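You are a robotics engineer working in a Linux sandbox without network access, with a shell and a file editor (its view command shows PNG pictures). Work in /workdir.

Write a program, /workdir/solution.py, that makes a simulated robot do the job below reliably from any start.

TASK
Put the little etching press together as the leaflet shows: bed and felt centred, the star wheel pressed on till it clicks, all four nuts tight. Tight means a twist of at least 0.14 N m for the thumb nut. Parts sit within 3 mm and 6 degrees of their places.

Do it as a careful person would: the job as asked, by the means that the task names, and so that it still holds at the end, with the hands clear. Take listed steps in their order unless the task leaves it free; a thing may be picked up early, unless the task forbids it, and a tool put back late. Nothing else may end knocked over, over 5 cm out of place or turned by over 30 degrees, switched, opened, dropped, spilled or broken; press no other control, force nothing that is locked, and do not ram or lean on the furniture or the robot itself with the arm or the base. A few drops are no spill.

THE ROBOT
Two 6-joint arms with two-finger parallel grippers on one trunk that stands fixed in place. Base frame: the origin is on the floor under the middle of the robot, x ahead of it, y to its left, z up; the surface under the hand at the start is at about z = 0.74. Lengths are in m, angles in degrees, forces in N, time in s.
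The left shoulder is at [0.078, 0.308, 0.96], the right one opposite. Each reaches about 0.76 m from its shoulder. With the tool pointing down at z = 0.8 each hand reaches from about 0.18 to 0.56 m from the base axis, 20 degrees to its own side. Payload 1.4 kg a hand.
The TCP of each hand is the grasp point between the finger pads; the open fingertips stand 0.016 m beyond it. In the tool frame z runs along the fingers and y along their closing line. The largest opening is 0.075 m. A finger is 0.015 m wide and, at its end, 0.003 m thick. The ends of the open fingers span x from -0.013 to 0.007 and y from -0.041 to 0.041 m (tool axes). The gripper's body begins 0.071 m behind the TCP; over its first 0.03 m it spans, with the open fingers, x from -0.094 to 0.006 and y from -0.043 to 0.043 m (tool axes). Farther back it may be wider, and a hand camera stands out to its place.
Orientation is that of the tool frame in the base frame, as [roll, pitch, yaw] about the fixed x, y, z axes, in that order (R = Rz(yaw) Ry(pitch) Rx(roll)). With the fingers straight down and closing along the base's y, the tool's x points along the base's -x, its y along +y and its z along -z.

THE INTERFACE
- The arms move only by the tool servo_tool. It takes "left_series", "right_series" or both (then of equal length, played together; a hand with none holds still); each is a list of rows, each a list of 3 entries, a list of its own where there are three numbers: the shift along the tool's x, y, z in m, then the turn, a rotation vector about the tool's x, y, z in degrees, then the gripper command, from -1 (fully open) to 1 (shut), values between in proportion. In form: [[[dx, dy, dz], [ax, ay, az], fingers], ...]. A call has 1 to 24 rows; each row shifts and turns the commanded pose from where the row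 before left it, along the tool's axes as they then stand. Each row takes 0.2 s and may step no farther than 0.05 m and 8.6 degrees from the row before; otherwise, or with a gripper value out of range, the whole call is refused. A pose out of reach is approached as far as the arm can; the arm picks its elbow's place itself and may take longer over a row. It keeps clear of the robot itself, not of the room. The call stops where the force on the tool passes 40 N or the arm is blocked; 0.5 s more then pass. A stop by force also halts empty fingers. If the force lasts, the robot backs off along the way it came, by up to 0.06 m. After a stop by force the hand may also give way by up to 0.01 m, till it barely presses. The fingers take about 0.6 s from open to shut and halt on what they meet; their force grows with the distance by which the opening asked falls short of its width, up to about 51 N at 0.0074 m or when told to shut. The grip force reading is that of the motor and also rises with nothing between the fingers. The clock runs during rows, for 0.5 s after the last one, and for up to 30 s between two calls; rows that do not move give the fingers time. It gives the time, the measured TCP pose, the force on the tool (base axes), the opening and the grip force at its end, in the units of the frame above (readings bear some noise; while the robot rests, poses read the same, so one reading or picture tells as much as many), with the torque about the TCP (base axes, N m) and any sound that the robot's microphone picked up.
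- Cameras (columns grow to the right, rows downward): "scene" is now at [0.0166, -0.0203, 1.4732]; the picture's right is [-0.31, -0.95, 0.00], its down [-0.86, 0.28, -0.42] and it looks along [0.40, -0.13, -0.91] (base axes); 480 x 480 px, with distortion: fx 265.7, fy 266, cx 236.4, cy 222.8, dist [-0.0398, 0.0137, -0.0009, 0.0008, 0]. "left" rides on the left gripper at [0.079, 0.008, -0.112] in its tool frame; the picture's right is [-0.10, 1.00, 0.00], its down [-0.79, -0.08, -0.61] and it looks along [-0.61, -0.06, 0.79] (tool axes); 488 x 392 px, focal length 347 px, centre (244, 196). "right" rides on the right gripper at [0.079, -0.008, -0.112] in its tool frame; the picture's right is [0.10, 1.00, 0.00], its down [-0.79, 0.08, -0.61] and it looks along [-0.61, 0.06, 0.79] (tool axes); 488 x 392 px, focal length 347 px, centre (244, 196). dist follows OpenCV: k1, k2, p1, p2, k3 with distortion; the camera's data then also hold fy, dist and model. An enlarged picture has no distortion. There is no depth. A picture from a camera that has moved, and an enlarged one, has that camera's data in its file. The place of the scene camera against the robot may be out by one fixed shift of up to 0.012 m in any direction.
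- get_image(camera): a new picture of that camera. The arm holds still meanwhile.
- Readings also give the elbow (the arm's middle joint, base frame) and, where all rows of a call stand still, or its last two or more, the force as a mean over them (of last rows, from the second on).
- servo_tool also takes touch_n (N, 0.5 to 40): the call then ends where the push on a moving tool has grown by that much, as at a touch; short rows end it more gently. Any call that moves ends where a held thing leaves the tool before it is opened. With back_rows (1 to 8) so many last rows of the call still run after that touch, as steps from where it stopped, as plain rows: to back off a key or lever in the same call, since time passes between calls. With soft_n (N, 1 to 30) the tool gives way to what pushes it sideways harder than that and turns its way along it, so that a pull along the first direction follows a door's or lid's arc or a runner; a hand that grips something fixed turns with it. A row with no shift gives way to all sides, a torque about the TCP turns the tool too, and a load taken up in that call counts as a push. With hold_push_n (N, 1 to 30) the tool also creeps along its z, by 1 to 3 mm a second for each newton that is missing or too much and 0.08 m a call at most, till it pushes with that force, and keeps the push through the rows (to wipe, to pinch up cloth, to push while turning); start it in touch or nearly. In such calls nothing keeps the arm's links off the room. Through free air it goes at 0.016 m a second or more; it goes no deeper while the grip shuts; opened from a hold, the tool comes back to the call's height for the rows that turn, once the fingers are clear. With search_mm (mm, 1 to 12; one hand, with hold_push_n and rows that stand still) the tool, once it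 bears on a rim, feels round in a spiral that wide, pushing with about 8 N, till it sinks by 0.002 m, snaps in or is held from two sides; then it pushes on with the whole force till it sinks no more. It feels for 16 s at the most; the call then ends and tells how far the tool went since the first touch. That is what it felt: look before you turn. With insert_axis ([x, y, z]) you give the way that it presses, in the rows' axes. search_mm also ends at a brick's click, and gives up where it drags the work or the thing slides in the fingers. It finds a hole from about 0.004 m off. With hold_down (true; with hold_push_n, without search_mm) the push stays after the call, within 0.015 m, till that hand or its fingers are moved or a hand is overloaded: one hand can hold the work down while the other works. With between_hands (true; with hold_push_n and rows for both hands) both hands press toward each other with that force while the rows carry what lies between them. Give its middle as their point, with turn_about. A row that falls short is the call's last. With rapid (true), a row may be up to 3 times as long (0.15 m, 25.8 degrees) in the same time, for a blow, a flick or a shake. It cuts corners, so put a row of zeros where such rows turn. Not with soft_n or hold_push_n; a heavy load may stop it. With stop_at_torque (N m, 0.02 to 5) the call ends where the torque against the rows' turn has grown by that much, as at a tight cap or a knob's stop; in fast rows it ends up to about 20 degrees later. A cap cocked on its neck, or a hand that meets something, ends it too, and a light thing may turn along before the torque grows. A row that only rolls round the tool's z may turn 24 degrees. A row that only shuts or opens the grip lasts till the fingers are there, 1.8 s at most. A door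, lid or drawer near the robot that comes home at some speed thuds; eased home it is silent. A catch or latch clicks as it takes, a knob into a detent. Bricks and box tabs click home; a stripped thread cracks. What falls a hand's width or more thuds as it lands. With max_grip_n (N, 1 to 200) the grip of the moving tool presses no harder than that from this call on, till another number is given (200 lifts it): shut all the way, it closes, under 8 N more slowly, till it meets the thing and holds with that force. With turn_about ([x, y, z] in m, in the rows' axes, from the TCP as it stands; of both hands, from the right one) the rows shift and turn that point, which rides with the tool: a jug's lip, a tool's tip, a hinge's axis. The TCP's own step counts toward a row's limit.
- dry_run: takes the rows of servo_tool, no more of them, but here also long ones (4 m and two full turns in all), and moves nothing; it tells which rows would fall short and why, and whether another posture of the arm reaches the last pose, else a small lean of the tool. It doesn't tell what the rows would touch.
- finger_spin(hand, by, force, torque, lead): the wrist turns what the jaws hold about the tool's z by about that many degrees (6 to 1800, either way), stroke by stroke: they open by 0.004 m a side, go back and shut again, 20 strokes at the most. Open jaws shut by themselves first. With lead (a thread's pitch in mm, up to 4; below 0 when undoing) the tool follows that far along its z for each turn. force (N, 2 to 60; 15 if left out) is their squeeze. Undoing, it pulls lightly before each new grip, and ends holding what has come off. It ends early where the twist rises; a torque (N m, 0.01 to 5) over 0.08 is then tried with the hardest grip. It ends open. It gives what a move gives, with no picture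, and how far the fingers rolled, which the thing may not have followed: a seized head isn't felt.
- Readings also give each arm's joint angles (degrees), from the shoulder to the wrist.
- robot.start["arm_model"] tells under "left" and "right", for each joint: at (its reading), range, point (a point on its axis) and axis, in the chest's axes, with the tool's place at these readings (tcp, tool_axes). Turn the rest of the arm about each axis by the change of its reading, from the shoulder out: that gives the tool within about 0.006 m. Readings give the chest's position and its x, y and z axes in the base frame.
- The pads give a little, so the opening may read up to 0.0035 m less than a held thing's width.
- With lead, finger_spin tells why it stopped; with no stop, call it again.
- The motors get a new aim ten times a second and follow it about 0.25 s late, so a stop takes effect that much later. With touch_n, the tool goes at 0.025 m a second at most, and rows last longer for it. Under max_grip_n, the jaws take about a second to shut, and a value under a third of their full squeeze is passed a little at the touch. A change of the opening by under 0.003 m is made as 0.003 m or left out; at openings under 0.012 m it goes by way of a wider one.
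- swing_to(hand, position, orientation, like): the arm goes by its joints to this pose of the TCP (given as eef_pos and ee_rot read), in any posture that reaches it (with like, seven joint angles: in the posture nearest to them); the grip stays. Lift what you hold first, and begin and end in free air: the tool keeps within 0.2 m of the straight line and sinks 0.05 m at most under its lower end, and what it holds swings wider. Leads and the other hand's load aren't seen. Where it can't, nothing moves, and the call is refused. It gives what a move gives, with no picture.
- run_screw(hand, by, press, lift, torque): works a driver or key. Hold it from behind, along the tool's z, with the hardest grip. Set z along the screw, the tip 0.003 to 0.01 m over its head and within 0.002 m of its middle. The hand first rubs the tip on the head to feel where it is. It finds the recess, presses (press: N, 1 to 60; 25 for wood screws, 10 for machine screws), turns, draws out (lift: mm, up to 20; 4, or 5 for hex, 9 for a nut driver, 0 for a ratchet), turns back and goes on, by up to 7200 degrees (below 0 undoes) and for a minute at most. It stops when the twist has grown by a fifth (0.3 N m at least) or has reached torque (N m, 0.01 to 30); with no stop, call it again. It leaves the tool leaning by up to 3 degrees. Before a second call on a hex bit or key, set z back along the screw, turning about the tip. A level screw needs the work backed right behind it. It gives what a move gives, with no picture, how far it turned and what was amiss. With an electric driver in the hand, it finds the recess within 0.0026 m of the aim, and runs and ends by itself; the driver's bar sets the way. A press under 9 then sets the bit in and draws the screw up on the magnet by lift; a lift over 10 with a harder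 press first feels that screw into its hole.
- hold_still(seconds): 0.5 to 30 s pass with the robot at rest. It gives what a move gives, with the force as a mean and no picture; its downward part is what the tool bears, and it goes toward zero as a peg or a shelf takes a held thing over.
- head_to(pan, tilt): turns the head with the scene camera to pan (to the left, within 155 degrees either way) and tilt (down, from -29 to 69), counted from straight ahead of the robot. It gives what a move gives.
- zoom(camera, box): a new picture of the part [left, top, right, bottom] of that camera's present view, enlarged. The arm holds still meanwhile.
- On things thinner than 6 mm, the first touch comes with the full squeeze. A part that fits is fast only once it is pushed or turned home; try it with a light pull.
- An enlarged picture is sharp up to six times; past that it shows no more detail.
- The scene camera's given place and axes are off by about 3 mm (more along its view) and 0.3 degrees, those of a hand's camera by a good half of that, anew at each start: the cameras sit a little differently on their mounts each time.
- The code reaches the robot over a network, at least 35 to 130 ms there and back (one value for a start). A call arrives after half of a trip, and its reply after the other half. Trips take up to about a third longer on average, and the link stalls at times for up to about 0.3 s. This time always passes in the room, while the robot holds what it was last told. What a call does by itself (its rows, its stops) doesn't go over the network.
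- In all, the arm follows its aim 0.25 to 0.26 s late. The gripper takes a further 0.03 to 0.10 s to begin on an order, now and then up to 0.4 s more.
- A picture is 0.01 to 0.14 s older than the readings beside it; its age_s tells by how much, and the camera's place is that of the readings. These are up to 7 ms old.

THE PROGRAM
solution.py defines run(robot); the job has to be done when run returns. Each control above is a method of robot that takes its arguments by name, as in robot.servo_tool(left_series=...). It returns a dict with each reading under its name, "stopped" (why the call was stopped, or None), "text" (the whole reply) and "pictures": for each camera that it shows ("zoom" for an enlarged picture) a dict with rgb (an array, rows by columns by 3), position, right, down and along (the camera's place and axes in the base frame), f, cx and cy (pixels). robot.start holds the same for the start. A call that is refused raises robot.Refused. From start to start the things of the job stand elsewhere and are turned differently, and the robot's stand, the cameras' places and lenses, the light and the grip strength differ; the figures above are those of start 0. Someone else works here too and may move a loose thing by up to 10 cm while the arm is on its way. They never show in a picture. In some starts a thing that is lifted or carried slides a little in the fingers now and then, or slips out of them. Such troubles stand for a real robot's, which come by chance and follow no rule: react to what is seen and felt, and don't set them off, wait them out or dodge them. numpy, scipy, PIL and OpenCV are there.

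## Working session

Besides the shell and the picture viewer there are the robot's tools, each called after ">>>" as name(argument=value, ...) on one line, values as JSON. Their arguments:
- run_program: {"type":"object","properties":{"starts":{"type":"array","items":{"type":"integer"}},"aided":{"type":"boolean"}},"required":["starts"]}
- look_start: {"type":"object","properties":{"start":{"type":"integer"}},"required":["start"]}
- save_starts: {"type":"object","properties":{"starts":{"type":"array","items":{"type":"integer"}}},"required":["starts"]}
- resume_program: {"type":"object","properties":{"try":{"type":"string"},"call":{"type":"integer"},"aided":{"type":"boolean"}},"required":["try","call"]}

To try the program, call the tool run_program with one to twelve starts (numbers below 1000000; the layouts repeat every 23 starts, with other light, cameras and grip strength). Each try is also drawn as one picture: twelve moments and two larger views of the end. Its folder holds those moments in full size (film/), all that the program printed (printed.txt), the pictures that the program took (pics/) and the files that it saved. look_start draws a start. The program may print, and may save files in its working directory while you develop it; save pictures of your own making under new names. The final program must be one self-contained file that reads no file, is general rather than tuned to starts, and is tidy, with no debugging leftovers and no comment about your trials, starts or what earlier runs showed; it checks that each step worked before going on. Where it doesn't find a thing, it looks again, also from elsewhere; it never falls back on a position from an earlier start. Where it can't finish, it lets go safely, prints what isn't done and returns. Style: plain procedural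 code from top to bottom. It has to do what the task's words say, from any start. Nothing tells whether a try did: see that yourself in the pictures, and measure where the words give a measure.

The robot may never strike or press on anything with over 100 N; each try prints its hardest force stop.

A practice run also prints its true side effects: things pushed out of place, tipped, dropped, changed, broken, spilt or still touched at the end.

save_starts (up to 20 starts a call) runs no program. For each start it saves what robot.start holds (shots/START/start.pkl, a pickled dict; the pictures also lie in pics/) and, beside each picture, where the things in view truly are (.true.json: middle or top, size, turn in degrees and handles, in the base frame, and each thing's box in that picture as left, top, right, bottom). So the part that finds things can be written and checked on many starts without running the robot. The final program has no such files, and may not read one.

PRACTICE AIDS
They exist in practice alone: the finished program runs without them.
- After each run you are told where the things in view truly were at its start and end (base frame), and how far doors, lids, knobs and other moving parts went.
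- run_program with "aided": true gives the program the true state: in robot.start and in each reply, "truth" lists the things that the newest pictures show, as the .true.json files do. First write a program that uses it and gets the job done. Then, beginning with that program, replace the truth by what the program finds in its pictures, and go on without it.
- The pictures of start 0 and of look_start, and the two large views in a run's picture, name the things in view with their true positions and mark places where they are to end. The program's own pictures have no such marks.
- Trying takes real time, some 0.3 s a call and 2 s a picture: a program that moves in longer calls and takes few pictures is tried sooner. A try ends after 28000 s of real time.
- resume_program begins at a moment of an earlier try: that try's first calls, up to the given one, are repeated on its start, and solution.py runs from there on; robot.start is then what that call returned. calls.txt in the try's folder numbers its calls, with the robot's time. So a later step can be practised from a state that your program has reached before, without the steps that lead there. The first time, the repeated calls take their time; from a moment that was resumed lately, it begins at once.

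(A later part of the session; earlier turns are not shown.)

```bash
cd /workdir; cat src/65* src/80*; cat dev/aid.py dev/x_go.py dev/lay.py
```

```text
# ---------------------------------------------------------------- getting to know the place

# A hand's camera sees best this far above its axis, clear of the fingers.
ABOVE_FINGERS = 13


def parts_of(kind):
    return [part for part in world.parts if part.kind == kind]


def list_parts():
    for kind in LOOKS:
        for _ in SEATS.get(kind, [None]):
            world.parts.append(add_body(np.eye(4), six(1, 1), kind=kind, shape=SHAPES[kind], found=False,
                                        sought=False, doubtful=False, dead_ends=[], seated=False, number=None,
                                        twists=[], drags=[], tight=False))
    world.base = world.parts[0]


def overview():
    """A sharp view from the head of all that the arms can reach."""
    return panorama(np.array(list(itertools.product(range(230, 811, 29), range(-640, 621, 30), (740, 860))), float))


def survey():
    """Find the table, the parts and whatever else stands about."""
    world.fixtures, world.red = [], np.zeros((2, 2))
    for part in world.parts:
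        part.found = False
    for arm in world.arms:
        park(arm)
    view = world.overview = overview()
    map_table(view)
    search(view, world.parts[:3])
    if not world.base.found:
        raise Trouble('the base is not to be found')
    map_clutter(view, 'white grey black', 25000)
    search(view, world.parts)
    map_clutter(view, 'blue red brown brass grey white black', 5000)
    note_red_mark(view)
    world.racks = [(part.shape, where(part)) for part in world.parts if part.found and part.kind in RACKED]


def note_red_mark(view):
    """Count the red and all visible pixels at the two places where the base's mark may be."""
    T, C = where(world.base), where(view.camera)
    for count, side in zip(world.red, (-1, 1)):
        points = apply(T, np.array([[x, side * 51, z] for x in range(-24, 25, 3) for z in (5, 6.5, 8)]))
        facing = side * T[:3, 1] @ unit(spot(C) - points[0])
        uv = pixels(view, apply(inverse(C), points)).astype(int)
        seen = in_sight(points, spot(C), screens(world.base, view)) & ((uv >= 0) & (uv < view.size)).all(1)
        count += max(facing - 0.1, 0) * np.array([tinted(view, 'red brown')[uv[seen, 1], uv[seen, 0]].sum(), seen.sum()])


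def settle_red_side():
    """Turn the base's frame so that its red mark is on the side of -y; say whether that is certain."""
    votes = 3 * world.red[:, 0] - world.red[:, 1]
    if votes[1] > votes[0]:
        world.base.T, world.red = world.base.T @ turn(Z, 180), world.red[::-1].copy()
    return abs(votes[0] - votes[1]) > 8


def heading_to(arm, point):
    way = point - SHOULDER * [1, arm.side, 1]
    return np.arctan2(way[..., 1], way[..., 0]) / RAD


def vantage(arm, point, distance, aside=0.0, pitch=0.0, room=25):
    """A free pose of the tool whose camera looks at a point, as near as can be to the distance and turn asked."""
    changes = np.array(list(itertools.product((0, 30, 60, 100, 150), range(-60, 61, 15), range(-50, 51, 10))), float)
    changes = changes[np.argsort(norm(changes * [0.4, 0.6, 1]))]
    tools = pointing(heading_to(arm, point) + aside + changes[:, 1], pitch + changes[:, 2])
    cameras = tools @ arm.camera.T @ turn(X, ABOVE_FINGERS)
    tools = shift(point - (distance + changes[:, :1]) * cameras[:, :3, 2] - spot(cameras)) @ tools
    tools = tools[leeway(arm, tools) > 6][:150]
    free = np.flatnonzero(room_along(arm, solve(arm, tools), room + 1) > room) if len(tools) else []
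    if not len(free):
        raise Trouble(f'no place for the {arm.name} hand to look from')
    return tools[free[0]]


def go_to_see(arm, part):
    """Take a hand to where its camera sees most of a part, or of both ends of the bed or the felt; False if it cannot."""
    ends = np.abs(part.shape.probes[:, 0]) > part.shape.high[0] - 1
    points, views = apply(where(part), part.shape.probes[ends | (part.kind not in LAYERS)]), []
    things = [(shape, T, 0.5) for shape, T in obstacles(arm, [part])]
    for aside, pitch in itertools.product((0, -45, 45), (-20, 5, 30)):
        try:
            tool = vantage(arm, points.mean(0), 200 + part.shape.radius, aside, pitch)
        except Trouble:
            continue
        C = tool @ arm.camera.T
        uv = pixels(arm.camera, apply(inverse(C), points))
        seen = in_sight(points, spot(C), things + [(gripper_shape(round(arm.opening), False), tool, 0)])
        seen &= ((uv > 8) & (uv < arm.camera.size - 8)).all(1)
        views.append((seen.mean() - norm(spot(tool) - points.mean(0)) / 2000, tool))
    if views:
        travel(arm, max(views, key=lambda view: view[0])[1])
    return bool(views)


def calibrate(arm):
    """Learn an arm's errors by looking at the base and at the parts around it from several sides."""
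    good = 0
    for distance, aside, pitch in ((330, 0, 0), (260, 45, 15), (260, -45, -10), (300, 20, 25), (300, -20, 10)):
        travel(arm, vantage(arm, spot(where(world.base), 60 * Z), distance, aside, pitch, 30 if good else 60))
        view = world.view = zoom(arm.camera, np.zeros(2), arm.camera.size)
        if sight(world.base, view):
            good += 1
            note_red_mark(view)
            for part in world.parts[1:]:
                if part.found and try_fit(part, view).amount > 60:
                    sight(part, view, 0.62)
        if good == 3:
            return
    raise Trouble(f'the {arm.name} hand does not see the base')


def missing():
    return [part for part in world.parts if not part.found]


def surroundings(poses):
    """A sharp view from the head of what lies around some poses."""
    around = np.array(list(itertools.product(range(-156, 157, 26), range(-156, 157, 26), (TABLE, TABLE + 120))), float)
    return panorama(np.concatenate([around + spot(T) * [1, 1, 0] for T in poses]))


def seek_base(view):
    """See whether the press has been pushed to another place nearby; if so, take that."""
    found = follow_base(view) or follow_base(view, 40, range(-30, 31, 6))
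    if found:
        follow_base(view)
    return found


def review(view):
    """Check that the loose parts in a view are where they are thought to be, and search it for the lost ones."""
    if view.camera is world.scene:
        seek_base(view)
    for part in world.parts[bool(mounted()):]:
        if part.found and part.on is None:
            whole = edge_samples(part.shape, where(part), view, where(view.camera), []).weights.sum()
            if whole > 30 and not sight(part, view) and part.last.amount > 0.6 * whole and in_view(part, view):
                part.found = False
    search_seats(view)
    for least, in_front in ((0.72, False), (0.72, True), (0.58, False), (0.64, True)):
        search(view, world.parts, least, in_front)


def search_seats(view):
    """Look whether a lost part that is due next has fallen onto its place on the press, or part of the way there."""
    due = [kind for kind in SEATS if open_seats(kind)][:1]
    for part in [part for part in missing() if part.kind in due and world.base.found]:
        spins = turn(Z, np.arange(0, 90, 15) if part.kind == 'wheel' else [0])
        heights = shift(np.arange(0, ENTRY[part.kind] + 3, 6)[:, None] * way_out(part.kind))
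        poses = np.concatenate([where(world.base) @ heights @ SEATS[part.kind][number] @ spin
                                for number in open_seats(part.kind) for spin in spins])
        things, best = screens(part, view), (0.6, None)
        for T in poses:
            taken = any(twin.found and alike(part.kind, where(twin), T, 9, 180) for twin in parts_of(part.kind))
            found = NOTHING if taken else fit(part.shape, T, np.diag(six(2, 3) ** 2), view, things, 1)
            if found.amount > 25 and found.score > best[0]:
                best = max(best, (credit(part, found.T, view, found.score, 0.7), found.T), key=lambda pair: pair[0])
        if best[1] is not None:
            restart(part, best[1], six(2, 3))
            part.found, part.sought = sight(part, view), False


def in_view(part, view):
    uv = pixels(view, apply(inverse(where(view.camera)) @ where(part), part.shape.corners))
    return ((uv > 0) & (uv < view.size)).all() and view.rgb[uv[:, 1].astype(int), uv[:, 0].astype(int)].max(1).all()


def find_missing():
    """Look for newly lost parts: from the head where they last were, then everywhere, then with the hands."""
    def lost():
        return [part for part in missing() if not part.sought]

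    if not lost():
        return
    for arm in world.arms:
        park(arm)
    poses = [where(part) for part in lost() if where(part)[2, 3] > 0]
    if poses:
        review(surroundings(poses))
    if lost():
        review(overview())
    places = [spot(T) for T in poses + [where(board) for board in world.boards]]
    places += [spot(where(world.base), x * X) for x in (60, -60)]
    for aside, place in itertools.product((0, 50, -50), places):
        for arm in sorted(world.arms, key=lambda arm: -arm.side * place[1]):
            if lost() and not arm.load:
                try:
                    travel(arm, vantage(arm, np.r_[place[:2], TABLE], 300, aside, -10, 40))
                except Trouble:
                    continue
                review(zoom(arm.camera, np.zeros(2), arm.camera.size))
                park(arm)
    for part in missing():
        part.sought = True


def get_ready():
    """Find everything, and learn the errors of both arms."""
    survey()
    for arm in world.arms:
        use(arm)
        calibrate(arm)
    settle_red_side()
    map_table(world.overview)


# ---------------------------------------------------------------- moving the base

CARRY_HEIGHT = 24

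# The soft arms set the base down about so much nearer to the robot than they are told to.
SAG_INWARD = 7


def flat(T):
    """The pose of the base on the table that is nearest to T."""
    return shift([*spot(T)[:2], TABLE + FEET]) @ turn(Z, yaw_of(T))


def straight_path(goal):
    here = flat(where(world.base))
    step = between(here, goal)
    return nudge(here, step * np.linspace(0, 1, int(max(norm(step[:3]) / 8, abs(step[5]) / 3)) + 3)[:, None])


def blockers(poses, wheel=False):
    """The loose parts that lie in the way of the base, with its wheel if asked, at any of these poses."""
    return [part for part in loose_parts() if base_room(poses, [(part.shape, where(part))], wheel).min() < 8]


def post_picks(arm, corner, path):
    """The best ways for an arm to hold a post all along a path of the base."""
    options, found = handles(), []
    some = np.flatnonzero(options.corners == corner)
    tools = path[:, None] @ options.poses[some]
    costs = options.costs[some] + reach_cost(arm, tools, [(CARRY_HEIGHT + 8) * Z]).max(0)
    things = obstacles(arm, [world.base])
    for i in cheapest(costs, 12):
        hold, width = options.poses[some[i]], options.widths[some[i]]
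        passes = np.concatenate([tools[[0, -1], i], lifted(tools[:, i], CARRY_HEIGHT)])
        if clearance(gripper_shape(round(width + 10)), passes, things).min() > 8:
            found.append(Record(arm=arm, hold=hold, square=hold, width=width, span=width, cost=costs[i]))
    return found


def hands_apart(left, right, path):
    """The least distance between the two arms while they carry the base along a path."""
    room = 30.0
    for B in path[[0, len(path) // 2, -1]]:
        first, second = ([(gripper_shape(round(pick.width + 10)), B @ pick.hold)] + limbs(pick.arm, solve(pick.arm, B @ pick.hold))
                         for pick in (left, right))
        room = min([room] + [clearance(shape, T[None], second, 30)[0] for shape, T in first])
    return room


def carry_picks(path):
    """The grasps with which both hands carry the base along a path; or None."""
    pairs = [(left, right) for corner in range(4) for left, right in
             itertools.product(post_picks(world.arms[0], corner, path), post_picks(world.arms[1], 3 - corner, path))]
    for left, right in sorted(pairs, key=lambda pair: pair[0].cost + pair[1].cost)[:40]:
        if hands_apart(left, right, path) > 25:
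            return [left, right]


def together(arms, holds, path, loaded=True):
    """Move the hands that hold the base along a path of it; unless they are to stay loaded, they end up slack."""
    aims, fade = [], np.linspace(1, 0, len(path))[1:, None]
    for arm, hold in zip(arms, holds):
        tools = nudge(path[1:] @ hold, fade * between(path[0] @ hold, arm.tool))
        lead = between(forward(arm, arm.read), arm.aim) * (1 + 0 * fade if loaded else fade)
        poses = nudge(aims_for(arm, solve(arm, tools)), lead)
        aims.append((arm, np.concatenate([poses, poses[-1:]])))
    return servo(aims)


def find_base(arm):
    """Look where the base has got to on the table."""
    base, expected = world.base, flat(where(world.base))
    restart(base, expected, six((6, 0.3), (0.05, 4)))
    base.found = True
    if not look(arm.camera, [base]) or base.last.score < 0.66:
        for arm in world.arms:
            park(arm)
        base.found = False
        search(surroundings(shift([50 * X + 50 * Y, -50 * X - 50 * Y]) @ expected), [base])
        if not base.found:
            raise Trouble('the base is not where it was left')
        base.T = nearest_twin('base', base.T, expected)
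    look(world.scene, [base])


def haul(picks, path):
    """Carry the base along a path with two hands, or pull it with one."""
    arms = [pick.arm for pick in picks]
    try:
        if all(grip(world.base, pick) for pick in picks):
            holds = [inverse(path[0]) @ arm.tool for arm in arms]
            high = lifted(path, CARRY_HEIGHT if len(arms) == 2 else 8)
            together(arms, holds, nudge(path[0], between(path[0], high[0]) * np.linspace(0, 1, 8)[:, None]))
            together(arms, holds, high[[0] * 5])
            if not together(arms, holds, high):
                together(arms, holds, high[[-1] * 4])
            there = flat(arms[0].tool @ inverse(holds[0]))
            if norm(between(there, path[-1])[:2]) < 15:
                there = path[-1]
            together(arms, holds, nudge(there, between(path[0], high[0]) * np.linspace(1, 0.15, 12)[:, None]), False)
    finally:
        holding = [arm for arm in arms if arm.load]
        for arm in holding:
            let_go(arm, None)
        for arm in holding:
            withdraw(arm)
    find_base(arms[-1])


def pull_nearer():
    """Pull the base some way by one post, to where both hands can take it; False if there is no such way."""
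    here, options = flat(where(world.base)), []
    fixed = [(body.shape, body.T) for body in world.boards + world.fixtures]
    for corner, length in itertools.product(range(4), (50, 90)):
        path = straight_path(here @ shift(length * unit([(corner // 2 - 0.5) * 168, (corner % 2 - 0.5) * 73, 0])))
        gain = spot(here)[0] - spot(path[-1])[0]
        if gain > 10 and stands_safely(path[-1], 10) and base_room(path[2:], fixed, False).min() > 6:
            cost = min(carry_costs(path[-1:])[0, 0], 60) - gain / 20
            options += [(cost + pick.cost, pick, path) for arm in world.arms for pick in post_picks(arm, corner, path)]
    if options:
        _, pick, path = min(options, key=lambda option: option[0])
        clear_and_haul([pick], path, path[2:])
    return bool(options)


def clear_and_haul(picks, path, swept):
    """Move the base along a path, unless a part that lies where it sweeps has to be set aside first."""
    if blockers(swept):
        return get_at(blockers(swept), [(FOOTPRINTS[1], T) for T in path], path[-1])
    world.hauls += len(picks) > 1
    haul(picks, path)


def move_base(goals):
    """Move the base to the first of these poses that it can be carried to, or else nearer; False if it stays."""
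    for goal in goals:
        path = straight_path(shift(SAG_INWARD * X) @ goal)
        picks = carry_picks(path)
        if picks:
            clear_and_haul(picks, path, np.concatenate([lifted(path, CARRY_HEIGHT - 4), path[-1:]]))
            return True
    return pull_nearer()


def place_base():
    """Bring the base to where the arms can best work on it."""
    places = stances()
    costs = job_costs(places)
    for _ in range(10):
        find_missing()
        goals = better_stances(places, costs, 5 * world.hauls ** 2)
        if not len(goals) or not move_base(goals):
            return
import pickle,time,os,sys
np.set_printoptions(precision=2,suppress=True,linewidth=200)
NAMES={'press base':'base','side cheek':'cheek','guide roller':'guide','long drive roller':'drive','star wheel':'wheel','press bed':'bed','press felt':'felt','black top roller':'top','pressure block':'block','bridge bar':'bridge','thumb nut':'nut'}
def draw(view,shape,T,things=(),k=1.0,img=None,col=(255,0,255)):
    if img is None: img=cv2.resize(view.rgb,None,fx=k,fy=k,interpolation=cv2.INTER_CUBIC)
    for u,v in edge_samples(shape,T,view,where(view.camera),things).uv*k-0.5: cv2.circle(img,(int(u*16),int(v*16)),8,col,-1,cv2.LINE_AA,4)
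    return img
def sheet(ims,f,cols=2):
    h=max(i.shape[0] for i in ims);w=max(i.shape[1] for i in ims);M=np.zeros((h*((len(ims)+cols-1)//cols),w*cols,3),np.uint8)
    for k,i in enumerate(ims): M[k//cols*h:k//cols*h+i.shape[0],k%cols*w:k%cols*w+i.shape[1]]=i
    cv2.imwrite(f,M[...,::-1])

# ---- development logging
world.shots=[];world.calls=0
def log(*a):
    print(f"[{world.calls} t{world.now:.0f}]",*a,flush=True)
world.now=0;world.truth={}
class Spy:
    def __init__(s,r): s.r=r;s.start=r.start;s.Refused=r.Refused
    def __getattr__(s,n):
        def f(**k):
            if world.calls>3300: print('CAP');sys.stdout.flush();raise SystemExit
            r=getattr(s.r,n)(**k);world.calls+=1;world.now=r.get('time',world.now)
            for t in r.get('truth') or []: world.truth[t['name'],t.get('id',tuple(np.round(t['centre'],2)))]=t
            if r.get('truth'): world.newest=r['truth']
            if r.get('stopped'): log('  STOP',n,r['stopped'].split('; the commanded')[0].replace('the force on the tool changed by as much as was asked','touch'))
            keys=('right joints allow','left joints allow','time:','left_','right_','chest','head pan','stopped')
            extra=[l for l in r['text'].split('\n') if l.strip() and not l.startswith(keys)]
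            if n!='zoom' and extra: log('  TEXT',n,' | '.join(extra)[:400])
            return r
        return f
def snap(view,name,parts=None,k=None):
    img=None;k=k or 1.0
    img=cv2.resize(view.rgb,None,fx=k,fy=k,interpolation=cv2.INTER_CUBIC)
    for p in parts or [p for p in world.parts if p.found]:
        if (apply(inverse(where(view.camera))@where(p),p.shape.corners)[:,2]>20).all(): draw(view,p.shape,where(p),screens(p,view),k,img)
    cv2.putText(img,name,(4,16),0,.55,(255,255,0),2)
    cv2.imwrite(f'v_{world.calls:04d}_{name.replace(" ","_")}.jpg',img[...,::-1],[1,88])
def off_truth(p):
    c=spot(where(p),(p.shape.low+p.shape.high)/2);ts=[t for t in getattr(world,'newest',[]) if NAMES.get(t['name'])==p.kind]
    if not ts: return ''
    return min((c-np.array(t['centre'])*1000 for t in ts),key=norm).round(1)
if 'sight' in globals() and __name__!='off' and 'lib' not in sys.modules:
    _sight=sight
    def sight(part,view,*a,**k):
        before=where(part);ok=_sight(part,view,*a,**k);f=part.last
        log('   see',view.camera.name,part.kind,ok,f'{f.score:.2f} n{f.amount:.0f}',f's{f.surprise:.1f} {f.step.round(1)}' if f.score else '',off_truth(part))
        return ok
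    _look=look
    def look(camera,parts,*a,**k):
        r=_look(camera,parts,*a,**k);snap(world.view,camera.name+' '+parts[-1].kind,parts);return r
    _slide=slide
    def slide(arm,goal,*a,**k):
        r=_slide(arm,goal,*a,**k);log('   slide',arm.name,'miss',between(arm.tool,goal).round(1),'F',arm.force);return r

class Pk(pickle.Pickler):
    def persistent_id(s,o):
        if o is Record: return 'R'
        if isinstance(o,Spy): return 'robot'
        if o is getattr(world,'view',0) or o is getattr(world,'overview',0): return 'none'
        for k,v in SHAPES.items():
            if o is v: return k
    def reducer_override(s,o):
        if isinstance(o,Record): return (Record,(),o.__dict__)
        return NotImplemented
class Up(pickle.Unpickler):
    def persistent_load(s,k): return Record if k=='R' else None if k in('robot','none') else SHAPES[k]
def save(name=''):
    with open(f'ck_{world.calls:04d}.pkl','wb') as f: Pk(f).dump(world.__dict__)
    log('checkpoint',name)
def restore(robot):
    if not os.path.exists('/workdir/dev/resume.txt') or robot.start['time']==0: return False
    t,n=open('/workdir/dev/resume.txt').read().split()
    world.__dict__.update(Up(open(f'/workdir/runs/{t}/ck_{int(n):04d}.pkl','rb')).load());world.robot=Spy(robot);world.calls0=world.calls
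    world.braces=[]
    for p in world.parts: p.dead_ends=[]
    log('restored',robot.start['time']);return True
def traced(name,show=None):
    f=globals()[name]
    def g(*a,**k):
        t0=time.process_time();r=f(*a,**k)
        log(name,show(r,*a,**k) if show else r,f'cpu{time.process_time()-t0:.0f}' if time.process_time()-t0>3 else '');return r
    globals()[name]=g
def P6(T): return between(np.eye(4),T).round(0)
if 'sight' in globals() and __name__!='off' and 'lib' not in sys.modules:
    traced('better_stances',lambda r,*k:f'{[P6(T)[[0,1,5]] for T in r[:2]]}')
    traced('grip',lambda r,p,c:f'{p.kind} {c.arm.name} {r} cost {c.cost:.1f} open {c.arm.opening:.1f} hold {P6(c.hold)} lean {angle_between(c.arm.tool[:3,2],-Z):.0f}')
    traced('lower',lambda r,a,p,*k:f'{r} drop {p.drop} miss {seat_miss(a.load,p.seat).round(1)}')
    traced('enter',lambda r,a,p,s,side:f'{r} side {side} miss {seat_miss(a.load,p.seat).round(1)}');traced('creep',lambda r,a,s:f'{r} {between(a.tool,s[-1]).round(1)} F {a.force}');traced('follow_load',lambda r,p,v,l:f'{p.kind} {P6(p.T)}')
    traced('line_up',lambda r,a,s,*h:f'miss {seat_miss(a.load,s).round(1)}')
    traced('together',lambda r,A,H,p,*k:f'n {len(p)} {r} '+str([(between(a.tool,p[-1]@h).round(1),a.force) for a,h in zip(A,H)]))
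    traced('haul',lambda r,c,p:f'miss {between(where(world.base),p[-1]).round(1)}')
    traced('put_down',lambda r,a,T:f'{P6(T)}')
    traced('release',lambda r,a,p:f'{p.number} '+str([(q.kind,seat_miss(q,SEATS[q.kind][q.number]).round(1)) for q in mounted() if q is world.latest]));traced('seek_base',lambda r,v,*a:f'{r} {P6(world.base.T)}');traced('go_to_see',lambda r,a,p:f'{r} {a.name} {p.kind}');traced('next_brace',lambda r,a,p:f'{r is not None and P6(r)}')
    _fb=follow_base
    def follow_base(*a):
        r=_fb(*a)
        if r: log('follow_base',a[1:],P6(world.base.T))
        return r
    _lg=let_go
    def let_go(a,*k): world.latest=a.load;_lg(a,*k)
    traced('draw_nearer',lambda r,p,*k:f'{r} {p.kind} {P6(where(p))}');traced('set_aside',lambda r,p,*k:f'{r} {p.kind} {P6(where(p))}');traced('register',lambda r,p,v,f:f'{p.kind} q{f.quality:.2f} {P6(where(p))}');traced('push_in',lambda r,a,*k,**kk:f'{r and r[:60]} {k} F {a.force} T {a.torque} miss {seat_miss(a.load,world.seat_now).round(1)}')
    traced('measure',lambda r,p,s,c:(setattr(world,'seat_now',s),f'{r} {p.kind} miss {seat_miss(p,s).round(1)} in hand {P6(p.T) if is_arm(p.on) else ""}')[1])
    traced('arrive',lambda r,a,g,u:f'{between(a.tool,g).round(1)}');traced('hold_down',lambda r,a,s:f'{r} F {a.force}')
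    _nr=note_reply;world.wrench=[]
    def note_reply(reply):
        r=_nr(reply)
        world.wrench.append((world.calls,bool(reply['stopped']),[(solve(a,a.aim),a.read.copy(),a.force,a.torque) for a in world.arms]))
        return r
import traceback,resource
_adv=advance
def advance(kind):
    if os.path.exists('/workdir/dev/until.txt') and kind in open('/workdir/dev/until.txt').read().split():
        log('UNTIL');sys.stdout.flush();raise SystemExit
    _adv(kind);save(kind)
_screw=screw
def screw(n,d):
    log('screw',n,d);_screw(n,d);save('screw')
_fh=free_hands
def free_hands():
    save('trouble?');_fh()
_T=Trouble.__init__
def _init(s,*a):
    _T(s,*a)
    if 'look from' not in a[0]: log('TROUBLE',*a,[f.name for f in traceback.extract_stack()[-5:-1]])
Trouble.__init__=_init
_attempt=attempt
def attempt(step,*a,**k):
    def f(*a):
        try: step(*a)
        except Trouble: raise
        except Exception: log('EXCEPTION');traceback.print_exc(limit=-4,file=sys.stdout);raise
    return _attempt(f,*a,**k)
_gr=get_ready
def get_ready():
    if getattr(world,'calls0',0): return
    _gr();log(world.red,[spot(b.T) for b in world.boards],[p.kind for p in missing()]);save()
_wake,_lp,_pb=wake,list_parts,place_base
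def wake(robot):
    if not restore(robot): _wake(Spy(robot));_lp()
def list_parts(): pass
def place_base():
    if not mounted(): _pb()
_run=run
def run(robot):
    _run(robot);save('end')
    log('END',[(q.kind,seat_miss(q,SEATS[q.kind][q.number]).round(1)[:3].tolist()) for q in mounted()])
    log(f'cpu {time.process_time():.0f} rss {resource.getrusage(0).ru_maxrss/1e3:.0f}')
import sys,re,glob
for d in sorted(sum([glob.glob(f'/workdir/runs/{r}_start*') for r in sys.argv[1:]],[])):
    last={};out=[];drop='';lean=''
    for l in open(d+'/printed.txt'):
        m=re.search(r'measure True (bed|felt) miss \[([^]]*)\] in hand (\[?)',l)
        if m and m.group(3): last[m.group(1)]=' '.join(m.group(2).split()[:3])
        m=re.search(r'lower True drop (\S+)',l)
        if m: drop=m.group(1)
        m=re.search(r'grip (bed|felt).*hold \[\s*(\S+).*lean (\d+)',l)
        if m: lean=m.group(2)+'/'+m.group(3)
        m=re.search(r"release 0 \[\('(bed|felt)', array\(\[([^]]*)\]",l)
        if m: out.append(f"{m.group(1)} g{lean} d{drop} ({last.get(m.group(1))})->({' '.join(m.group(2).replace(',',' ').split()[:2])})")
        m=re.search(r'centre (\[.*)',l)
        if m: c=eval(m.group(1));out.append(f'C{c[0][:2]}{c[1][:2]}');break
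    if out: print(d.split('/')[-1],' '.join(out))
```

```bash
cd /workdir; python3 dev/lay.py 040 041 042 044 046; for d in runs/04[0246]_start*; do echo $d $(grep -c . $d/printed.txt) $(grep 'centre \[' $d/printed.txt | sed 's/.*centre //; s/, 0.0\]/]/g; s/, -0.0\]/]/g' | tr '\n' ' '); done
```

```text
040_start36 bed g83./22 d2.0 (-0.7 -0. -2.5)->(-0.3 1.1) felt g-62./20 d4.0 (-0.1 1. -2.9)->(0.1 0.5) C[-0.5, -0.9][-1.2, -0.1]
040_start43 bed g65./43 d0.0 (-0.6 0.7 -0.1)->(-0.5 1.2) felt g-59./41 d4.0 (0.5 -0.6 -3.5)->(1.7 -0.8)
042_start44 bed g93./20 d2.0 (0.7 -0.1 -2.1)->(-0.7 -1.1) felt g-59./39 d4.0 (-1.3 2.8 -4.6)->(-0.5 -0.4) C[-4.8, 0.8][-3.4, -0.3]
042_start60 bed g64./40 d0.0 (0.2 0.9 0.1)->(-0.6 1.7) felt g-59./40 d4.0 (0.7 0.3 -3.8)->(0.8 0.3) C[-5.5, -2.0][-6.4, -0.5]
042_start66 bed g93./18 d2.0 (-0.5 0.6 -1.6)->(-1.3 -0.2) felt g-59./40 d4.0 (-1.5 -0.5 -2.8)->(-1.8 -0.4) C[0.4, 0.7][3.0, 1.4]
042_start72 bed g-65./40 d0.0 (0.6 -0.2 -0.)->(0.7 -0.3) felt g59./40 d4.0 (-0.2 0.4 -2.7)->(-2. 0.8) C[2.4, 0.4][4.6, -0.9]
042_start85 bed g95./24 d2.0 (0.4 0.1 -0.5)->(0.4 1.3) felt g-59./36 d4.0 (0.6 -0.2 -3.8)->(1. 1.1) C[-4.2, -0.9][-5.5, -0.2]
042_start88 bed g-65./39 d0.0 (-0.2 0.4 0.2)->(-0.7 1.) felt g59./40 d4.0 (-0.5 0.1 -2.8)->(-0.5 0.1) C[2.2, -0.5][4.8, -0.2]
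044_start28 bed g55./0 d2.0 (-0.4 -0.6 -4.6)->(1.3 0.3) felt g-60./10 d4.0 (0.9 -0.5 -3.5)->(1.2 0.3) C[-1.3, 0.5][-2.1, 0.3]
044_start29 bed g-65./40 d0.0 (-1.1 -0.1 0.2)->(-1. -2.2) felt g-59./40 d4.0 (-0.4 -0.1 -3.)->(-2.1 -1.9) C[0.4, 2.0][2.2, 1.1]
044_start31 bed g65./42 d0.0 (0.9 0.5 0.1)->(1.6 0.3) felt g-59./40 d4.0 (0.6 -0.1 -1.9)->(1.6 -0.1) C[-1.8, -0.9][-4.2, -0.3]
046_start40 bed g80./20 d2.0 (-0.4 -0.5 -1.5)->(-0. -0.2) felt g-60./11 d4.0 (-0.7 -0.6 -4.)->(-2.7 -2.) C[-0.4, 0.4][2.0, 2.1]
046_start48 bed g-65./40 d0.0 (0.9 -0.8 0.3)->(1.5 -2.1) felt g59./40 d4.0 (0.3 -0.1 -5.6)->(1. -1.8) C[-1.2, 1.6][-2.3, 1.6]
046_start52 bed g64./50 d2.0 (-1. 0.4 -2.7)->(-1.1 -0.2) felt g-59./40 d4.0 (-0.9 0.3 -4.2)->(-1.2 0.1) C[1.3, 0.9][2.4, 0.5]
046_start55 bed g-65./40 d0.0 (0.6 -0.7 0.4)->(1.6 -1.9) felt g-59./44 d4.0 (-1.4 0. -4.6)->(-1.2 -1.6) C[-1.9, 1.5][-0.1, 2.1]
046_start58 bed g55./0 d2.0 (0.2 -0.5 -3.4)->(-1.6 -0.3) felt g-57./1 d4.0 (-0.3 -0.2 -2.1)->(-0.1 -0.1) C[2.1, 0.4][2.2, 0.1]
046_start61 bed g-60./21 d0.0 (0.3 0.7 -0.4)->(0.7 2.) felt g68./21 d4.0 (0.4 -0.1 -5.8)->(0.4 -0.4) C[1.8, -0.9][1.4, 0.5]
runs/040_start36 2403 [[-0.5, -0.9], [-1.2, -0.1]] [[-0.4, -0.8], [-1.3, 0.0]]
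runs/040_start37 1971
runs/040_start43 1927
runs/040_start49 1604
runs/040_start62 902
runs/040_start65 936
runs/042_start44 2546 [[-4.8, 0.8], [-3.4, -0.3]] [[-1.2, 0.5], [0.2, -0.2]] [[-1.0, 0.9], [-0.0, -0.1]]
runs/042_start60 3527 [[-5.5, -2.0], [-6.4, -0.5]] [[-4.6, 0.0], [-6.5, -1.0]] [[-10.1, 3.4], [-10.7, 3.0]] [[-0.4, 0.2], [-0.8, 0.7]] [[-1.3, -0.6], [-1.9, 0.1]]
runs/042_start66 3145 [[0.4, 0.7], [3.0, 1.4]] [[-2.7, -1.3], [2.2, -0.8]] [[-3.0, 0.3], [-0.3, 0.5]] [[-2.1, -0.3], [1.9, 0.4]] [[-1.7], [1.5, 0.5]]
runs/042_start72 3000 [[2.4, 0.4], [4.6, -0.9]] [[2.4, 0.1], [4.6, -0.8]] [[-1.7, 1.2], [0.4, 0.4]] [[-1.6, 1.2], [0.1, 0.7]]
runs/042_start85 2892 [[-4.2, -0.9], [-5.5, -0.2]] [[-0.3, -0.9], [-1.7, -0.5]] [[-0.2, -0.6], [-1.7, 0.0]]
runs/042_start88 3198 [[2.2, -0.5], [4.8, -0.2]] [[5.8, -1.8], [-0.9, -1.4]] [[1.2, -0.6], [1.9, -0.2]] [[1.7, -0.7], [3.2, -0.3]] [[0.9, -1.4], [-0.7, 1.4]]
runs/044_start28 2803 [[-1.3, 0.5], [-2.1, 0.3]] [[-1.7, 0.3], [-2.9, 0.3]] [[-1.5, 0.5], [-2.8, 0.6]] [[-1.5, 0.6], [-2.7, 0.7]] [[-1.1, 0.4], [-2.5, 0.6]] [[-1.0, 0.4], [-2.4, 0.6]] [[-1.0, 0.5], [-2.4, 0.7]] [[-0.6, 0.5], [-2.0, 0.8]]
runs/044_start29 3109 [[0.4, 2.0], [2.2, 1.1]] [[0.4, 2.3], [1.2, 1.7]]
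runs/044_start31 2757 [[-1.8, -0.9], [-4.2, -0.3]] [[-2.1, -1.0], [-3.1, -1.7]] [[-4.0, 0.6], [-5.0, 0.5]] [[1.1, 0.1], [-0.1, 0.1]] [[0.9, 0.2], [0.5, 0.3]] [[0.8, 0.2], [0.9, 0.3]]
runs/044_start32 672
runs/044_start35 571
runs/044_start38 937
runs/046_start40 2756 [[-0.4, 0.4], [2.0, 2.1]] [[-0.3, 1.0], [-1.4, 2.4]] [[-0.9, 0.8], [-2.2, 2.2]] [[-1.0, 0.4], [-2.6, 2.2]] [[-0.1, 0.6], [-2.1, 2.4]] [[0.4, 0.6], [-1.6, 2.4]] [[-0.0, 1.0], [-1.7, 2.5]]
runs/046_start48 2684 [[-1.2, 1.6], [-2.3, 1.6]] [[-1.5, 2.4], [-2.1, 3.1]] [[-0.9, 2.3], [-1.6, 3.2]] [[-1.0, 2.0], [-1.9, 2.9]] [[1.1, 2.1], [0.1, 3.0]] [[0.9, 2.0], [-0.7, 2.9]]
runs/046_start52 2686 [[1.3, 0.9], [2.4, 0.5]] [[1.1, 0.6], [2.4, 0.3]] [[-0.6, 1.6], [0.8, 1.1]] [[0.2, 1.0], [1.8, 0.4]] [[-0.1, 1.4], [1.7, 1.0]] [[0.3, 0.7], [1.9, 0.4]]
runs/046_start55 6518 [[-1.9, 1.5], [-0.1, 2.1]] [[-1.9, 1.7], [-2.1, 1.5]] [[-3.9, 2.1], [-3.8, 2.0]] [[-4.0, 1.9], [-3.9, 1.9]] [[-2.6, 2.0], [-3.0, 2.0]] [[-1.9, 2.0], [-2.7, 2.0]] [[-1.0, 2.0], [-2.1, 2.1]] [[-0.6, 2.0], [-1.8, 2.1]] [[-0.3, 2.0], [-1.8, 2.2]]
runs/046_start58 2420 [[2.1, 0.4], [2.2, 0.1]] [[3.1, -0.4], [3.2, -0.5]] [[1.0, -0.5], [1.9, -0.6]] [[0.4, -0.6], [1.6, -0.7]] [[0.3, -0.6], [1.6, -0.6]] [[0.2, -0.7], [1.6, -0.9]] [[-0.0, -0.6], [1.4, -0.7]] [[-0.0, -0.6], [1.4, -0.6]]
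runs/046_start61 3246 [[1.8, -0.9], [1.4, 0.5]] [[1.9, -0.9], [1.5, 0.8]] [[-0.5, -1.3], [-0.9, 0.5]] [[0.5, -1.2], [0.5, 0.6]] [[0.3, -1.2], [0.4, 0.7]]
```

```bash
cd /workdir; cat src/20* src/30*
```

```text
# ---------------------------------------------------------------- the parts

TABLE = 740.0
BOARD = 9.0
SLEEPER = 8.0
FEET = 4.0
ROD_TOP = 151.0
SIGNS = (1, -1)
ROLLERS = ('guide', 'top', 'drive')
LAYERS = ('bed', 'felt')
RODS = [(28 * sx, 38 * sy) for sx in SIGNS for sy in SIGNS]


def base_pieces():
    """Origin under the middle of the plate, which stands on feet; the red mark is on the side of -y."""
    pieces = [box(-104.5, 104.5, -50.2, 50.2, 0, 12), box(-30, 30, -52, -50.2, 2.5, 10.5)]
    pieces += [dict(corners=box(-98, 98, -46, 46, -FEET, 0)['corners'])]
    pieces += [rod([x, y, 12], [x, y, ROD_TOP - 0.5], 2.73) for x, y in RODS]
    for x, y in itertools.product((78, -78), (35, -35)):
        pieces.append(box(x - 8.5, x + 8.5, y - 4.9, y + 4.9, 12, 58.5))
        for s in SIGNS:
            prong = [(x + s * 3.5, 58.5), (x + s * 8.5, 58.5), (x + s * 8.5, 68), (x + s * 5.5, 68), (x + s * 3.5, 65)]
            pieces.append(prism(prong, y - 4.9, y + 4.9, axis=1))
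    return pieces


def cheek_pieces():
    pieces = [box(-6.5, 6.5, -8, 8, 0, 35)]
    for s in SIGNS:
        column = [(s * 6.5, 0), (s * 39, 0), (s * 39, 112), (s * 8.5, 112), (s * 6.5, 109)]
        pieces += [prism(column, -8, 8, axis=1), ring([s * 28, 0, 112], Z, 3.4), ring([s * 28, 0, 0], Z, 3.4)]
    return pieces


def roller_pieces(*lengths):
    return [rod([0, a, 0], [0, b, 0], radius) for a, b, radius in lengths]


def wheel_pieces():
    """Origin at the mouth of the hub's hole."""
    pieces = [rod([0, 0, 0], [0, 0, 32], 11)]
    for d in (X, Y, -X, -Y):
        pieces += [rod(10.7 * d + 16 * Z, 41 * d + 16 * Z, 3), ball(46 * d + 16 * Z, 6)]
    return pieces


def block_pieces():
    return [box(-6, 6, -8, 8, -14, 14), box(-10, 10, 8.7, 11.5, -4, 14), box(-10, 10, -11.5, -8.7, -4, 14)]


def bridge_pieces():
    return [box(-39, 39, -8, 8, -5, 5)] + [ring([x, 0, z], Z, 3.4) for x in (28, -28) for z in (5, -5)]


def nut_pieces():
    """A twelve-sided head over a round collar."""
    corners = [(12 * np.cos(a), 12 * np.sin(a)) for a in np.arange(12) * 30 * RAD]
    head = prism(corners, -3, 7)
    head.update(lines=head['lines'][:24], rods=[(-3 * Z, 7 * Z, 11.85)])
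    return [head, rod(-7 * Z, -3 * Z, 7), ring([0, 0, 7], Z, 3.1), ring([0, 0, -7], Z, 3.1)]


SHAPES = dict(
    base=make_shape(base_pieces(), 2),
    cheek=make_shape(cheek_pieces(), 1.5),
    guide=make_shape(roller_pieces((-29, 29, 7), (-41, -29, 3), (29, 41, 3))),
    drive=make_shape(roller_pieces((-29, 29, 15), (-58, -29, 6), (29, 47, 6), (-70, -58, 4))),
    wheel=make_shape(wheel_pieces()),
    bed=make_shape([box(-100, 100, -28, 28, -5, 5)], 1.5),
    felt=make_shape([box(-70, 70, -27, 27, -2.5, 2.5)], 1.5),
    top=make_shape(roller_pieces((-29, 29, 15), (-47, -29, 6), (29, 47, 6))),
    block=make_shape(block_pieces(), 0.7),
    bridge=make_shape(bridge_pieces()),
    nut=make_shape(nut_pieces(), 0.7))

SWEPT_WHEEL = make_shape([rod([0, 0, 0], [0, 0, 32], 11), rod([0, 0, 10], [0, 0, 22], 53)], 20)
PLATE = [box(-105, 105, -52, 52, -3, 70), box(-42, 42, -52, 52, 0, 156)]
FOOTPRINTS = [make_shape(PLATE, 50), make_shape(PLATE + [box(-22, 22, -82, -52, 1, 105), box(-53, 53, -90, -52, 12, 95)], 50)]

# The places of the parts in the frame of the base.
SEATS = dict(
    cheek=[shift([0, y, 12]) for y in (38, -38)],
    guide=[shift([x, 0, 62]) for x in (78, -78)],
    drive=[shift([0, 0, 54])],
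    wheel=[shift([0, -57, 54]) @ turn(X, 90)],
    bed=[shift([0, 0, 74])],
    felt=[shift([0, 0, 81.5])],
    top=[shift([0, 0, 99])],
    block=[shift([0, y, 119]) for y in (38, -38)],
    bridge=[shift([0, y, 138]) for y in (38, -38)],
    nut=[shift([x, y, 150]) for x, y in RODS])

# Height of a finger along the tool's z, its extent in x there and its thickness.
FINGER = [(16, -5, 7, 3), (6, -14, 7.4, 5.5), (-12, -27, 8, 10.5), (-30, -42, 9, 17), (-44, -60, 9.5, 22),
          (-55, -94, 10, 30), (-68, -94, 10, 30)]
# The corners of the gripper that come nearest to the ground as it leans.
BULGES = [(-94, 48, -55), (19, 50, -68), (107, 26, -115)]
WIDEST = 75.0
PINCH = np.array([-2, 0, 8.])


@functools.cache
def gripper_shape(opening, with_camera=True):
    """The gripper in the tool's frame, for an opening in whole mm."""
    pieces = [box(-94, 19, -50, 50, -88, -68), box(-88, -68, -15, 15, -109, -88),
              rod([-44, 0, -88], [-44, 0, -200], 31)]
    if with_camera:
        pieces += [box(-13, 80, -14, 14, -128, -108), box(72, 107, -26, 26, -141, -115)]
    for s in SIGNS:
        inner = s * opening / 2
        slices = [[(x0, inner, z), (x1, inner, z), (x1, inner + s * t, z), (x0, inner + s * t, z)]
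                  for z, x0, x1, t in FINGER]
        pieces += [loft(a, b) for a, b in zip(slices, slices[1:])]
    return make_shape(pieces, 20)


# ---------------------------------------------------------------- the arms' geometry

SHOULDER = np.array([60, 300, 960.])
UPPER_ARM, FOREARM, WRIST, HAND = 264, np.array([-60, 0, 245.]), 74, np.array([44, 0, 166.2])
STRAIGHT = np.arctan2(-FOREARM[0], FOREARM[2]) / RAD
LOWEST = np.array([-100, -88, STRAIGHT, -88, -88, -118])
HIGHEST = np.array([100, 118, 170, 88, 88, 118])
JOINT_AXES = np.array([Z, Y, Y, Y, X, Z])

# The torque (N m) of each joint's motor for each degree by which the joint trails its aim.
STIFFNESS = np.array([4.5, 5, 5, 0.18, 0.18, 0.18])


def links(arm, u):
    """The frames of the six joints and of the tool for joint angles u."""
    offsets = [SHOULDER * [1, arm.side, 1], 20 * X, UPPER_ARM * Z, FOREARM, WRIST * Z, 0 * Z]
    T, frames = np.eye(4), []
    for j, offset in enumerate(offsets):
        T = T @ shift(offset) @ turn(JOINT_AXES[j], u[..., j])
        frames.append(T)
    return frames + [T @ shift(HAND)]


def forward(arm, u):
    return links(arm, u)[-1]


def solve(arm, T):
    """The joint angles for tool poses; the elbow's angle falls below STRAIGHT where the pose is too far."""
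    w = spot(T, -HAND) - SHOULDER * [1, arm.side, 1]
    heading = np.arctan2(w[..., 1], w[..., 0]) / RAD
    M = turn(Z, -heading) @ T
    pitch = np.arctan2(M[..., 0, 2], M[..., 2, 2])
    out = np.hypot(w[..., 0], w[..., 1]) - 20 - WRIST * np.sin(pitch)
    up = w[..., 2] - WRIST * np.cos(pitch)
    forearm = norm(FOREARM)
    cosine = (out ** 2 + up ** 2 - UPPER_ARM ** 2 - forearm ** 2) / (2 * UPPER_ARM * forearm)
    bend = np.arccos(np.clip(cosine, -1, 1))
    shoulder = (np.arctan2(out, up) - np.arctan2(forearm * np.sin(bend), UPPER_ARM + forearm * np.cos(bend))) / RAD
    elbow = STRAIGHT + bend / RAD - 100 * np.maximum(cosine - 1, 0)
    return np.stack([heading, shoulder, elbow, (pitch / RAD - shoulder - elbow + 180) % 360 - 180,
                     np.arcsin(np.clip(-M[..., 1, 2], -1, 1)) / RAD, np.arctan2(M[..., 1, 0], M[..., 1, 1]) / RAD], -1)


def gravity_load(arm, u):
    """Roughly the torque (N m) that the arm's own weight puts on each joint."""
    frames = links(arm, u)
    at = [spot(T) for T in frames]
    weights = [(1, 12, (at[1] + at[2]) / 2), (2, 9, (at[2] + at[3]) / 2), (3, 4.5, spot(frames[3], [-40, 0, 52])),
               (4, 4, at[4]), (5, 6.5, spot(frames[6], [-44, 0, -90]))]
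    torques = [sum((np.cross(centre - at[j], -weight * Z) * (frames[j][..., :3, :3] @ JOINT_AXES[j])).sum(-1)
                   for link, weight, centre in weights if link >= j) for j in range(6)]
    return np.stack(torques, -1) / 1000


LIMBS = [(1, make_shape([rod([0, 0, -60], [0, 0, UPPER_ARM + 30], 48)], 50)),
         (2, make_shape([rod([-50, 0, -20], FOREARM + 30 * Z, 48)], 50)),
         (3, make_shape([rod([-25, 0, -30], [-25, 0, WRIST + 25], 52)], 50))]


def limbs(arm, u):
    """The shapes of the upper arm, forearm and wrist, with their poses."""
    frames = links(arm, u)
    return [(shape, frames[j]) for j, shape in LIMBS]
```

```bash
cd /workdir; grep -n "grip bed\|release 0 \[('bed\|grip felt\|release 0 \[('felt" runs/046_start48/printed.txt runs/046_start55/printed.txt | cut -c1-170; a=$(grep -n "release 0 \[('bed" runs/046_start48/printed.txt | cut -d: -f1); sed -n "$((a-52)),${a}p" runs/046_start48/printed.txt | cut -c1-150
```

```text
runs/046_start48/printed.txt:777:[578 t1208] grip felt right True cost 34.8 open 53.6 hold [ -1.   0.  15. 180.   0.   0.] lean 0 
runs/046_start48/printed.txt:809:[615 t1273] grip bed right True cost 11.5 open 55.2 hold [-65.   0.  13.   0. 140.  -0.] lean 40 
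runs/046_start48/printed.txt:923:[650 t1344] release 0 [('bed', array([ 1.5, -2.1, -0. , -0. ,  0. ,  0.1]))] cpu3
runs/046_start48/printed.txt:932:[660 t1359] grip felt right True cost 19.5 open 53.6 hold [  59.   -0.   16. -169.   -0.   62.] lean 40 
runs/046_start48/printed.txt:1034:[688 t1406] release 0 [('felt', array([ 1. , -1.8, -0. ,  0. ,  0. , -0.2]))] 
runs/046_start55/printed.txt:789:[376 t696] grip felt right True cost 34.6 open 53.6 hold [ -1.  -0.  15. 180.   0.   0.] lean 0 
runs/046_start55/printed.txt:849:[413 t758] grip bed right True cost 11.5 open 55.2 hold [-65.   0.  13.   0. 140.  -0.] lean 40 
runs/046_start55/printed.txt:980:[445 t812] release 0 [('bed', array([ 1.6, -1.9,  0. ,  0. ,  0. , -0.1]))] 
runs/046_start55/printed.txt:1001:[458 t839] grip felt right True cost 19.2 open 53.6 hold [-59.   0.  16.   0. 140.  -0.] lean 44 
runs/046_start55/printed.txt:1135:[490 t891] release 0 [('felt', array([-1.2, -1.6,  0. ,  0. , -0. ,  0.3]))] 
[633 t1309]    see right bed True 0.83 n189 s0.2 [ 0.3  0.  -0.1  0.   0.   0. ] 
[634 t1309]    see scene base True 0.76 n117 s1.9 [-1.3 -0.1  1.7 -0.   0.1  0.3] 
[634 t1309]    see scene cheek False 0.00 n0  
[634 t1309]    see scene cheek False 0.83 n19 s1.2 [  6.8   0.5 -11.9   0.1  -0.   -0. ] 
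[634 t1309]    see scene drive False 0.00 n0  
[634 t1309]    see scene bed True 0.85 n34 s0.9 [ 3.5  0.5 -6.3  0.1  0.  -0.1] 
[634 t1309] measure True bed miss [-2.4  0.2  0.2 -0.1  0.4  0.2] in hand [ -44.    1.   51.   -1. -140.   -0.] 
[635 t1314] creep None [-1.5 -2.5 -0.3 -0.1  0.4  0.2] F [-1.9 -2.9  2.7] 
[636 t1314]    see right base True 0.76 n237 s1.6 [-0.7  0.6 -0.3  0.1 -0.1  0.1] 
[636 t1314]    see right cheek True 0.78 n161 s3.4 [-0.3  0.9 -0.1 -0.1 -0.1  0.1] 
[636 t1314]    see right cheek True 0.82 n147 s4.9 [ 2.7 -0.3 -0.6  0.1 -0.  -0.6] 
[636 t1314]    see right drive False 0.00 n0  
[636 t1314]    see right bed True 0.83 n193 s0.2 [ 0.3 -0.  -0.1 -0.   0.  -0. ] 
[637 t1314]    see scene base True 0.74 n129 s1.1 [-1.  -0.3  1.7 -0.   0.   0.2] 
[637 t1314]    see scene cheek False 0.00 n0  
[637 t1314]    see scene cheek True 0.82 n27 s1.3 [  6.5   0.4 -11.3   0.1  -0.   -0.1] 
[637 t1314]    see scene drive False 0.00 n0  
[637 t1314]    see scene bed True 0.85 n38 s0.6 [ 5.1  1.1 -8.8  0.   0.  -0. ] 
[637 t1314] measure True bed miss [-0.3 -1.6  0.4 -0.1  0.3  0.2] in hand [ -44.    1.   51.   -1. -140.   -0.] 
[638 t1318] creep None [-1.3 -1.4 -1.   0.1  0.3 -0. ] F [-0.4  0.2  1.3] 
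[639 t1318]    see right base True 0.77 n233 s2.4 [ 0.1 -0.5  0.4 -0.1 -0.2  0.2] 
[639 t1318]    see right cheek True 0.82 n159 s2.9 [ 0.1  0.8 -0.2 -0.1  0.1  0.1] 
[639 t1318]    see right cheek True 0.81 n144 s4.7 [ 2.1 -0.1 -0.5  0.2 -0.  -0.5] 
[639 t1318]    see right drive False 0.00 n0  
[639 t1318]    see right bed True 0.82 n193 s0.4 [ 0.5  0.1 -0.1  0.   0.   0. ] 
[640 t1318]    see scene base True 0.76 n126 s1.2 [-0.4 -0.2  1.  -0.   0.   0.2] 
[640 t1318]    see scene cheek False 0.00 n0  
[640 t1318]    see scene cheek True 0.81 n27 s1.0 [  6.4   0.6 -11.1   0.1  -0.   -0. ] 
[640 t1318]    see scene drive False 0.00 n0  
[640 t1318]    see scene bed True 0.86 n37 s0.6 [ 4.8  1.1 -8.3  0.   0.  -0. ] 
[640 t1318] measure True bed miss [ 0.9 -0.8  0.3 -0.   0.2  0. ] in hand [ -44.    1.   51.   -1. -140.   -0.] 
[643 t1323]    slide right miss [-2.2 -3.   3.1 -0.9  0.7  0. ] F [ 0.1  0.1 -1. ]
[644 t1323]    see right base True 0.73 n169 s2.7 [ 0.3 -0.2  0.9  0.  -0.1  0.2] 
[644 t1323]    see right cheek True 0.79 n223 s3.0 [ 0.7  0.9 -0.5 -0.1  0.1  0.1] 
[644 t1323] follow_base () [443.  71. 744.  -0.   0.   0.]
[644 t1323]    see right cheek True 0.84 n172 s4.5 [ 2.6  0.1 -0.9  0.   0.1 -0.6] 
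[644 t1323]    see right drive False 0.00 n0  
[644 t1323]    see right bed True 0.82 n239 s2.9 [-0.   2.4 -0.7  0.2 -0.   0.2] 
[645 t1323]    see scene base True 0.76 n97 s2.8 [-2.9 -1.   6.8 -0.1  0.   0.4] 
[645 t1323]    see scene cheek False 0.00 n0  
[645 t1323]    see scene cheek False 0.00 n0  
[645 t1323]    see scene drive False 0.00 n0  
[645 t1323]    see scene bed True 0.83 n25 s0.5 [-1.7 -0.4  3.3  0.   0.1 -0. ] 
[645 t1323] measure True bed miss [ 1.6 -2.3  0.1 -0.1 -0.  -0.1] in hand  
[647 t1333] go_to_see True right bed 
[648 t1333] follow_base () [441.  71. 744.  -0.   0.   0.]
[648 t1333]    see right base True 0.77 n636 s3.8 [ 0.   1.2 -1.4  0.   0.3  0.5] 
[648 t1333]    see right cheek True 0.85 n230 s3.1 [-0.7  2.  -1.4 -0.1  0.1  0. ] 
[648 t1333]    see right cheek False 0.80 n397 s6.5 [-1.3  1.4 -1.5  0.   0.3 -0.5] 
[648 t1333]    see right drive True 0.79 n36 s1.1 [ 0.3  0.4 -0.5  0.1  0.   0.2] 
[648 t1333]    see right bed True 0.83 n281 s2.7 [-1.6  3.8 -1.3 -0.1  0.1 -0.2] 
[648 t1333] measure True bed miss [ 1.5 -2.1 -0.1  0.1 -0.   0.1] in hand  
[650 t1344] release 0 [('bed', array([ 1.5, -2.1, -0. , -0. ,  0. ,  0.1]))] cpu3
```

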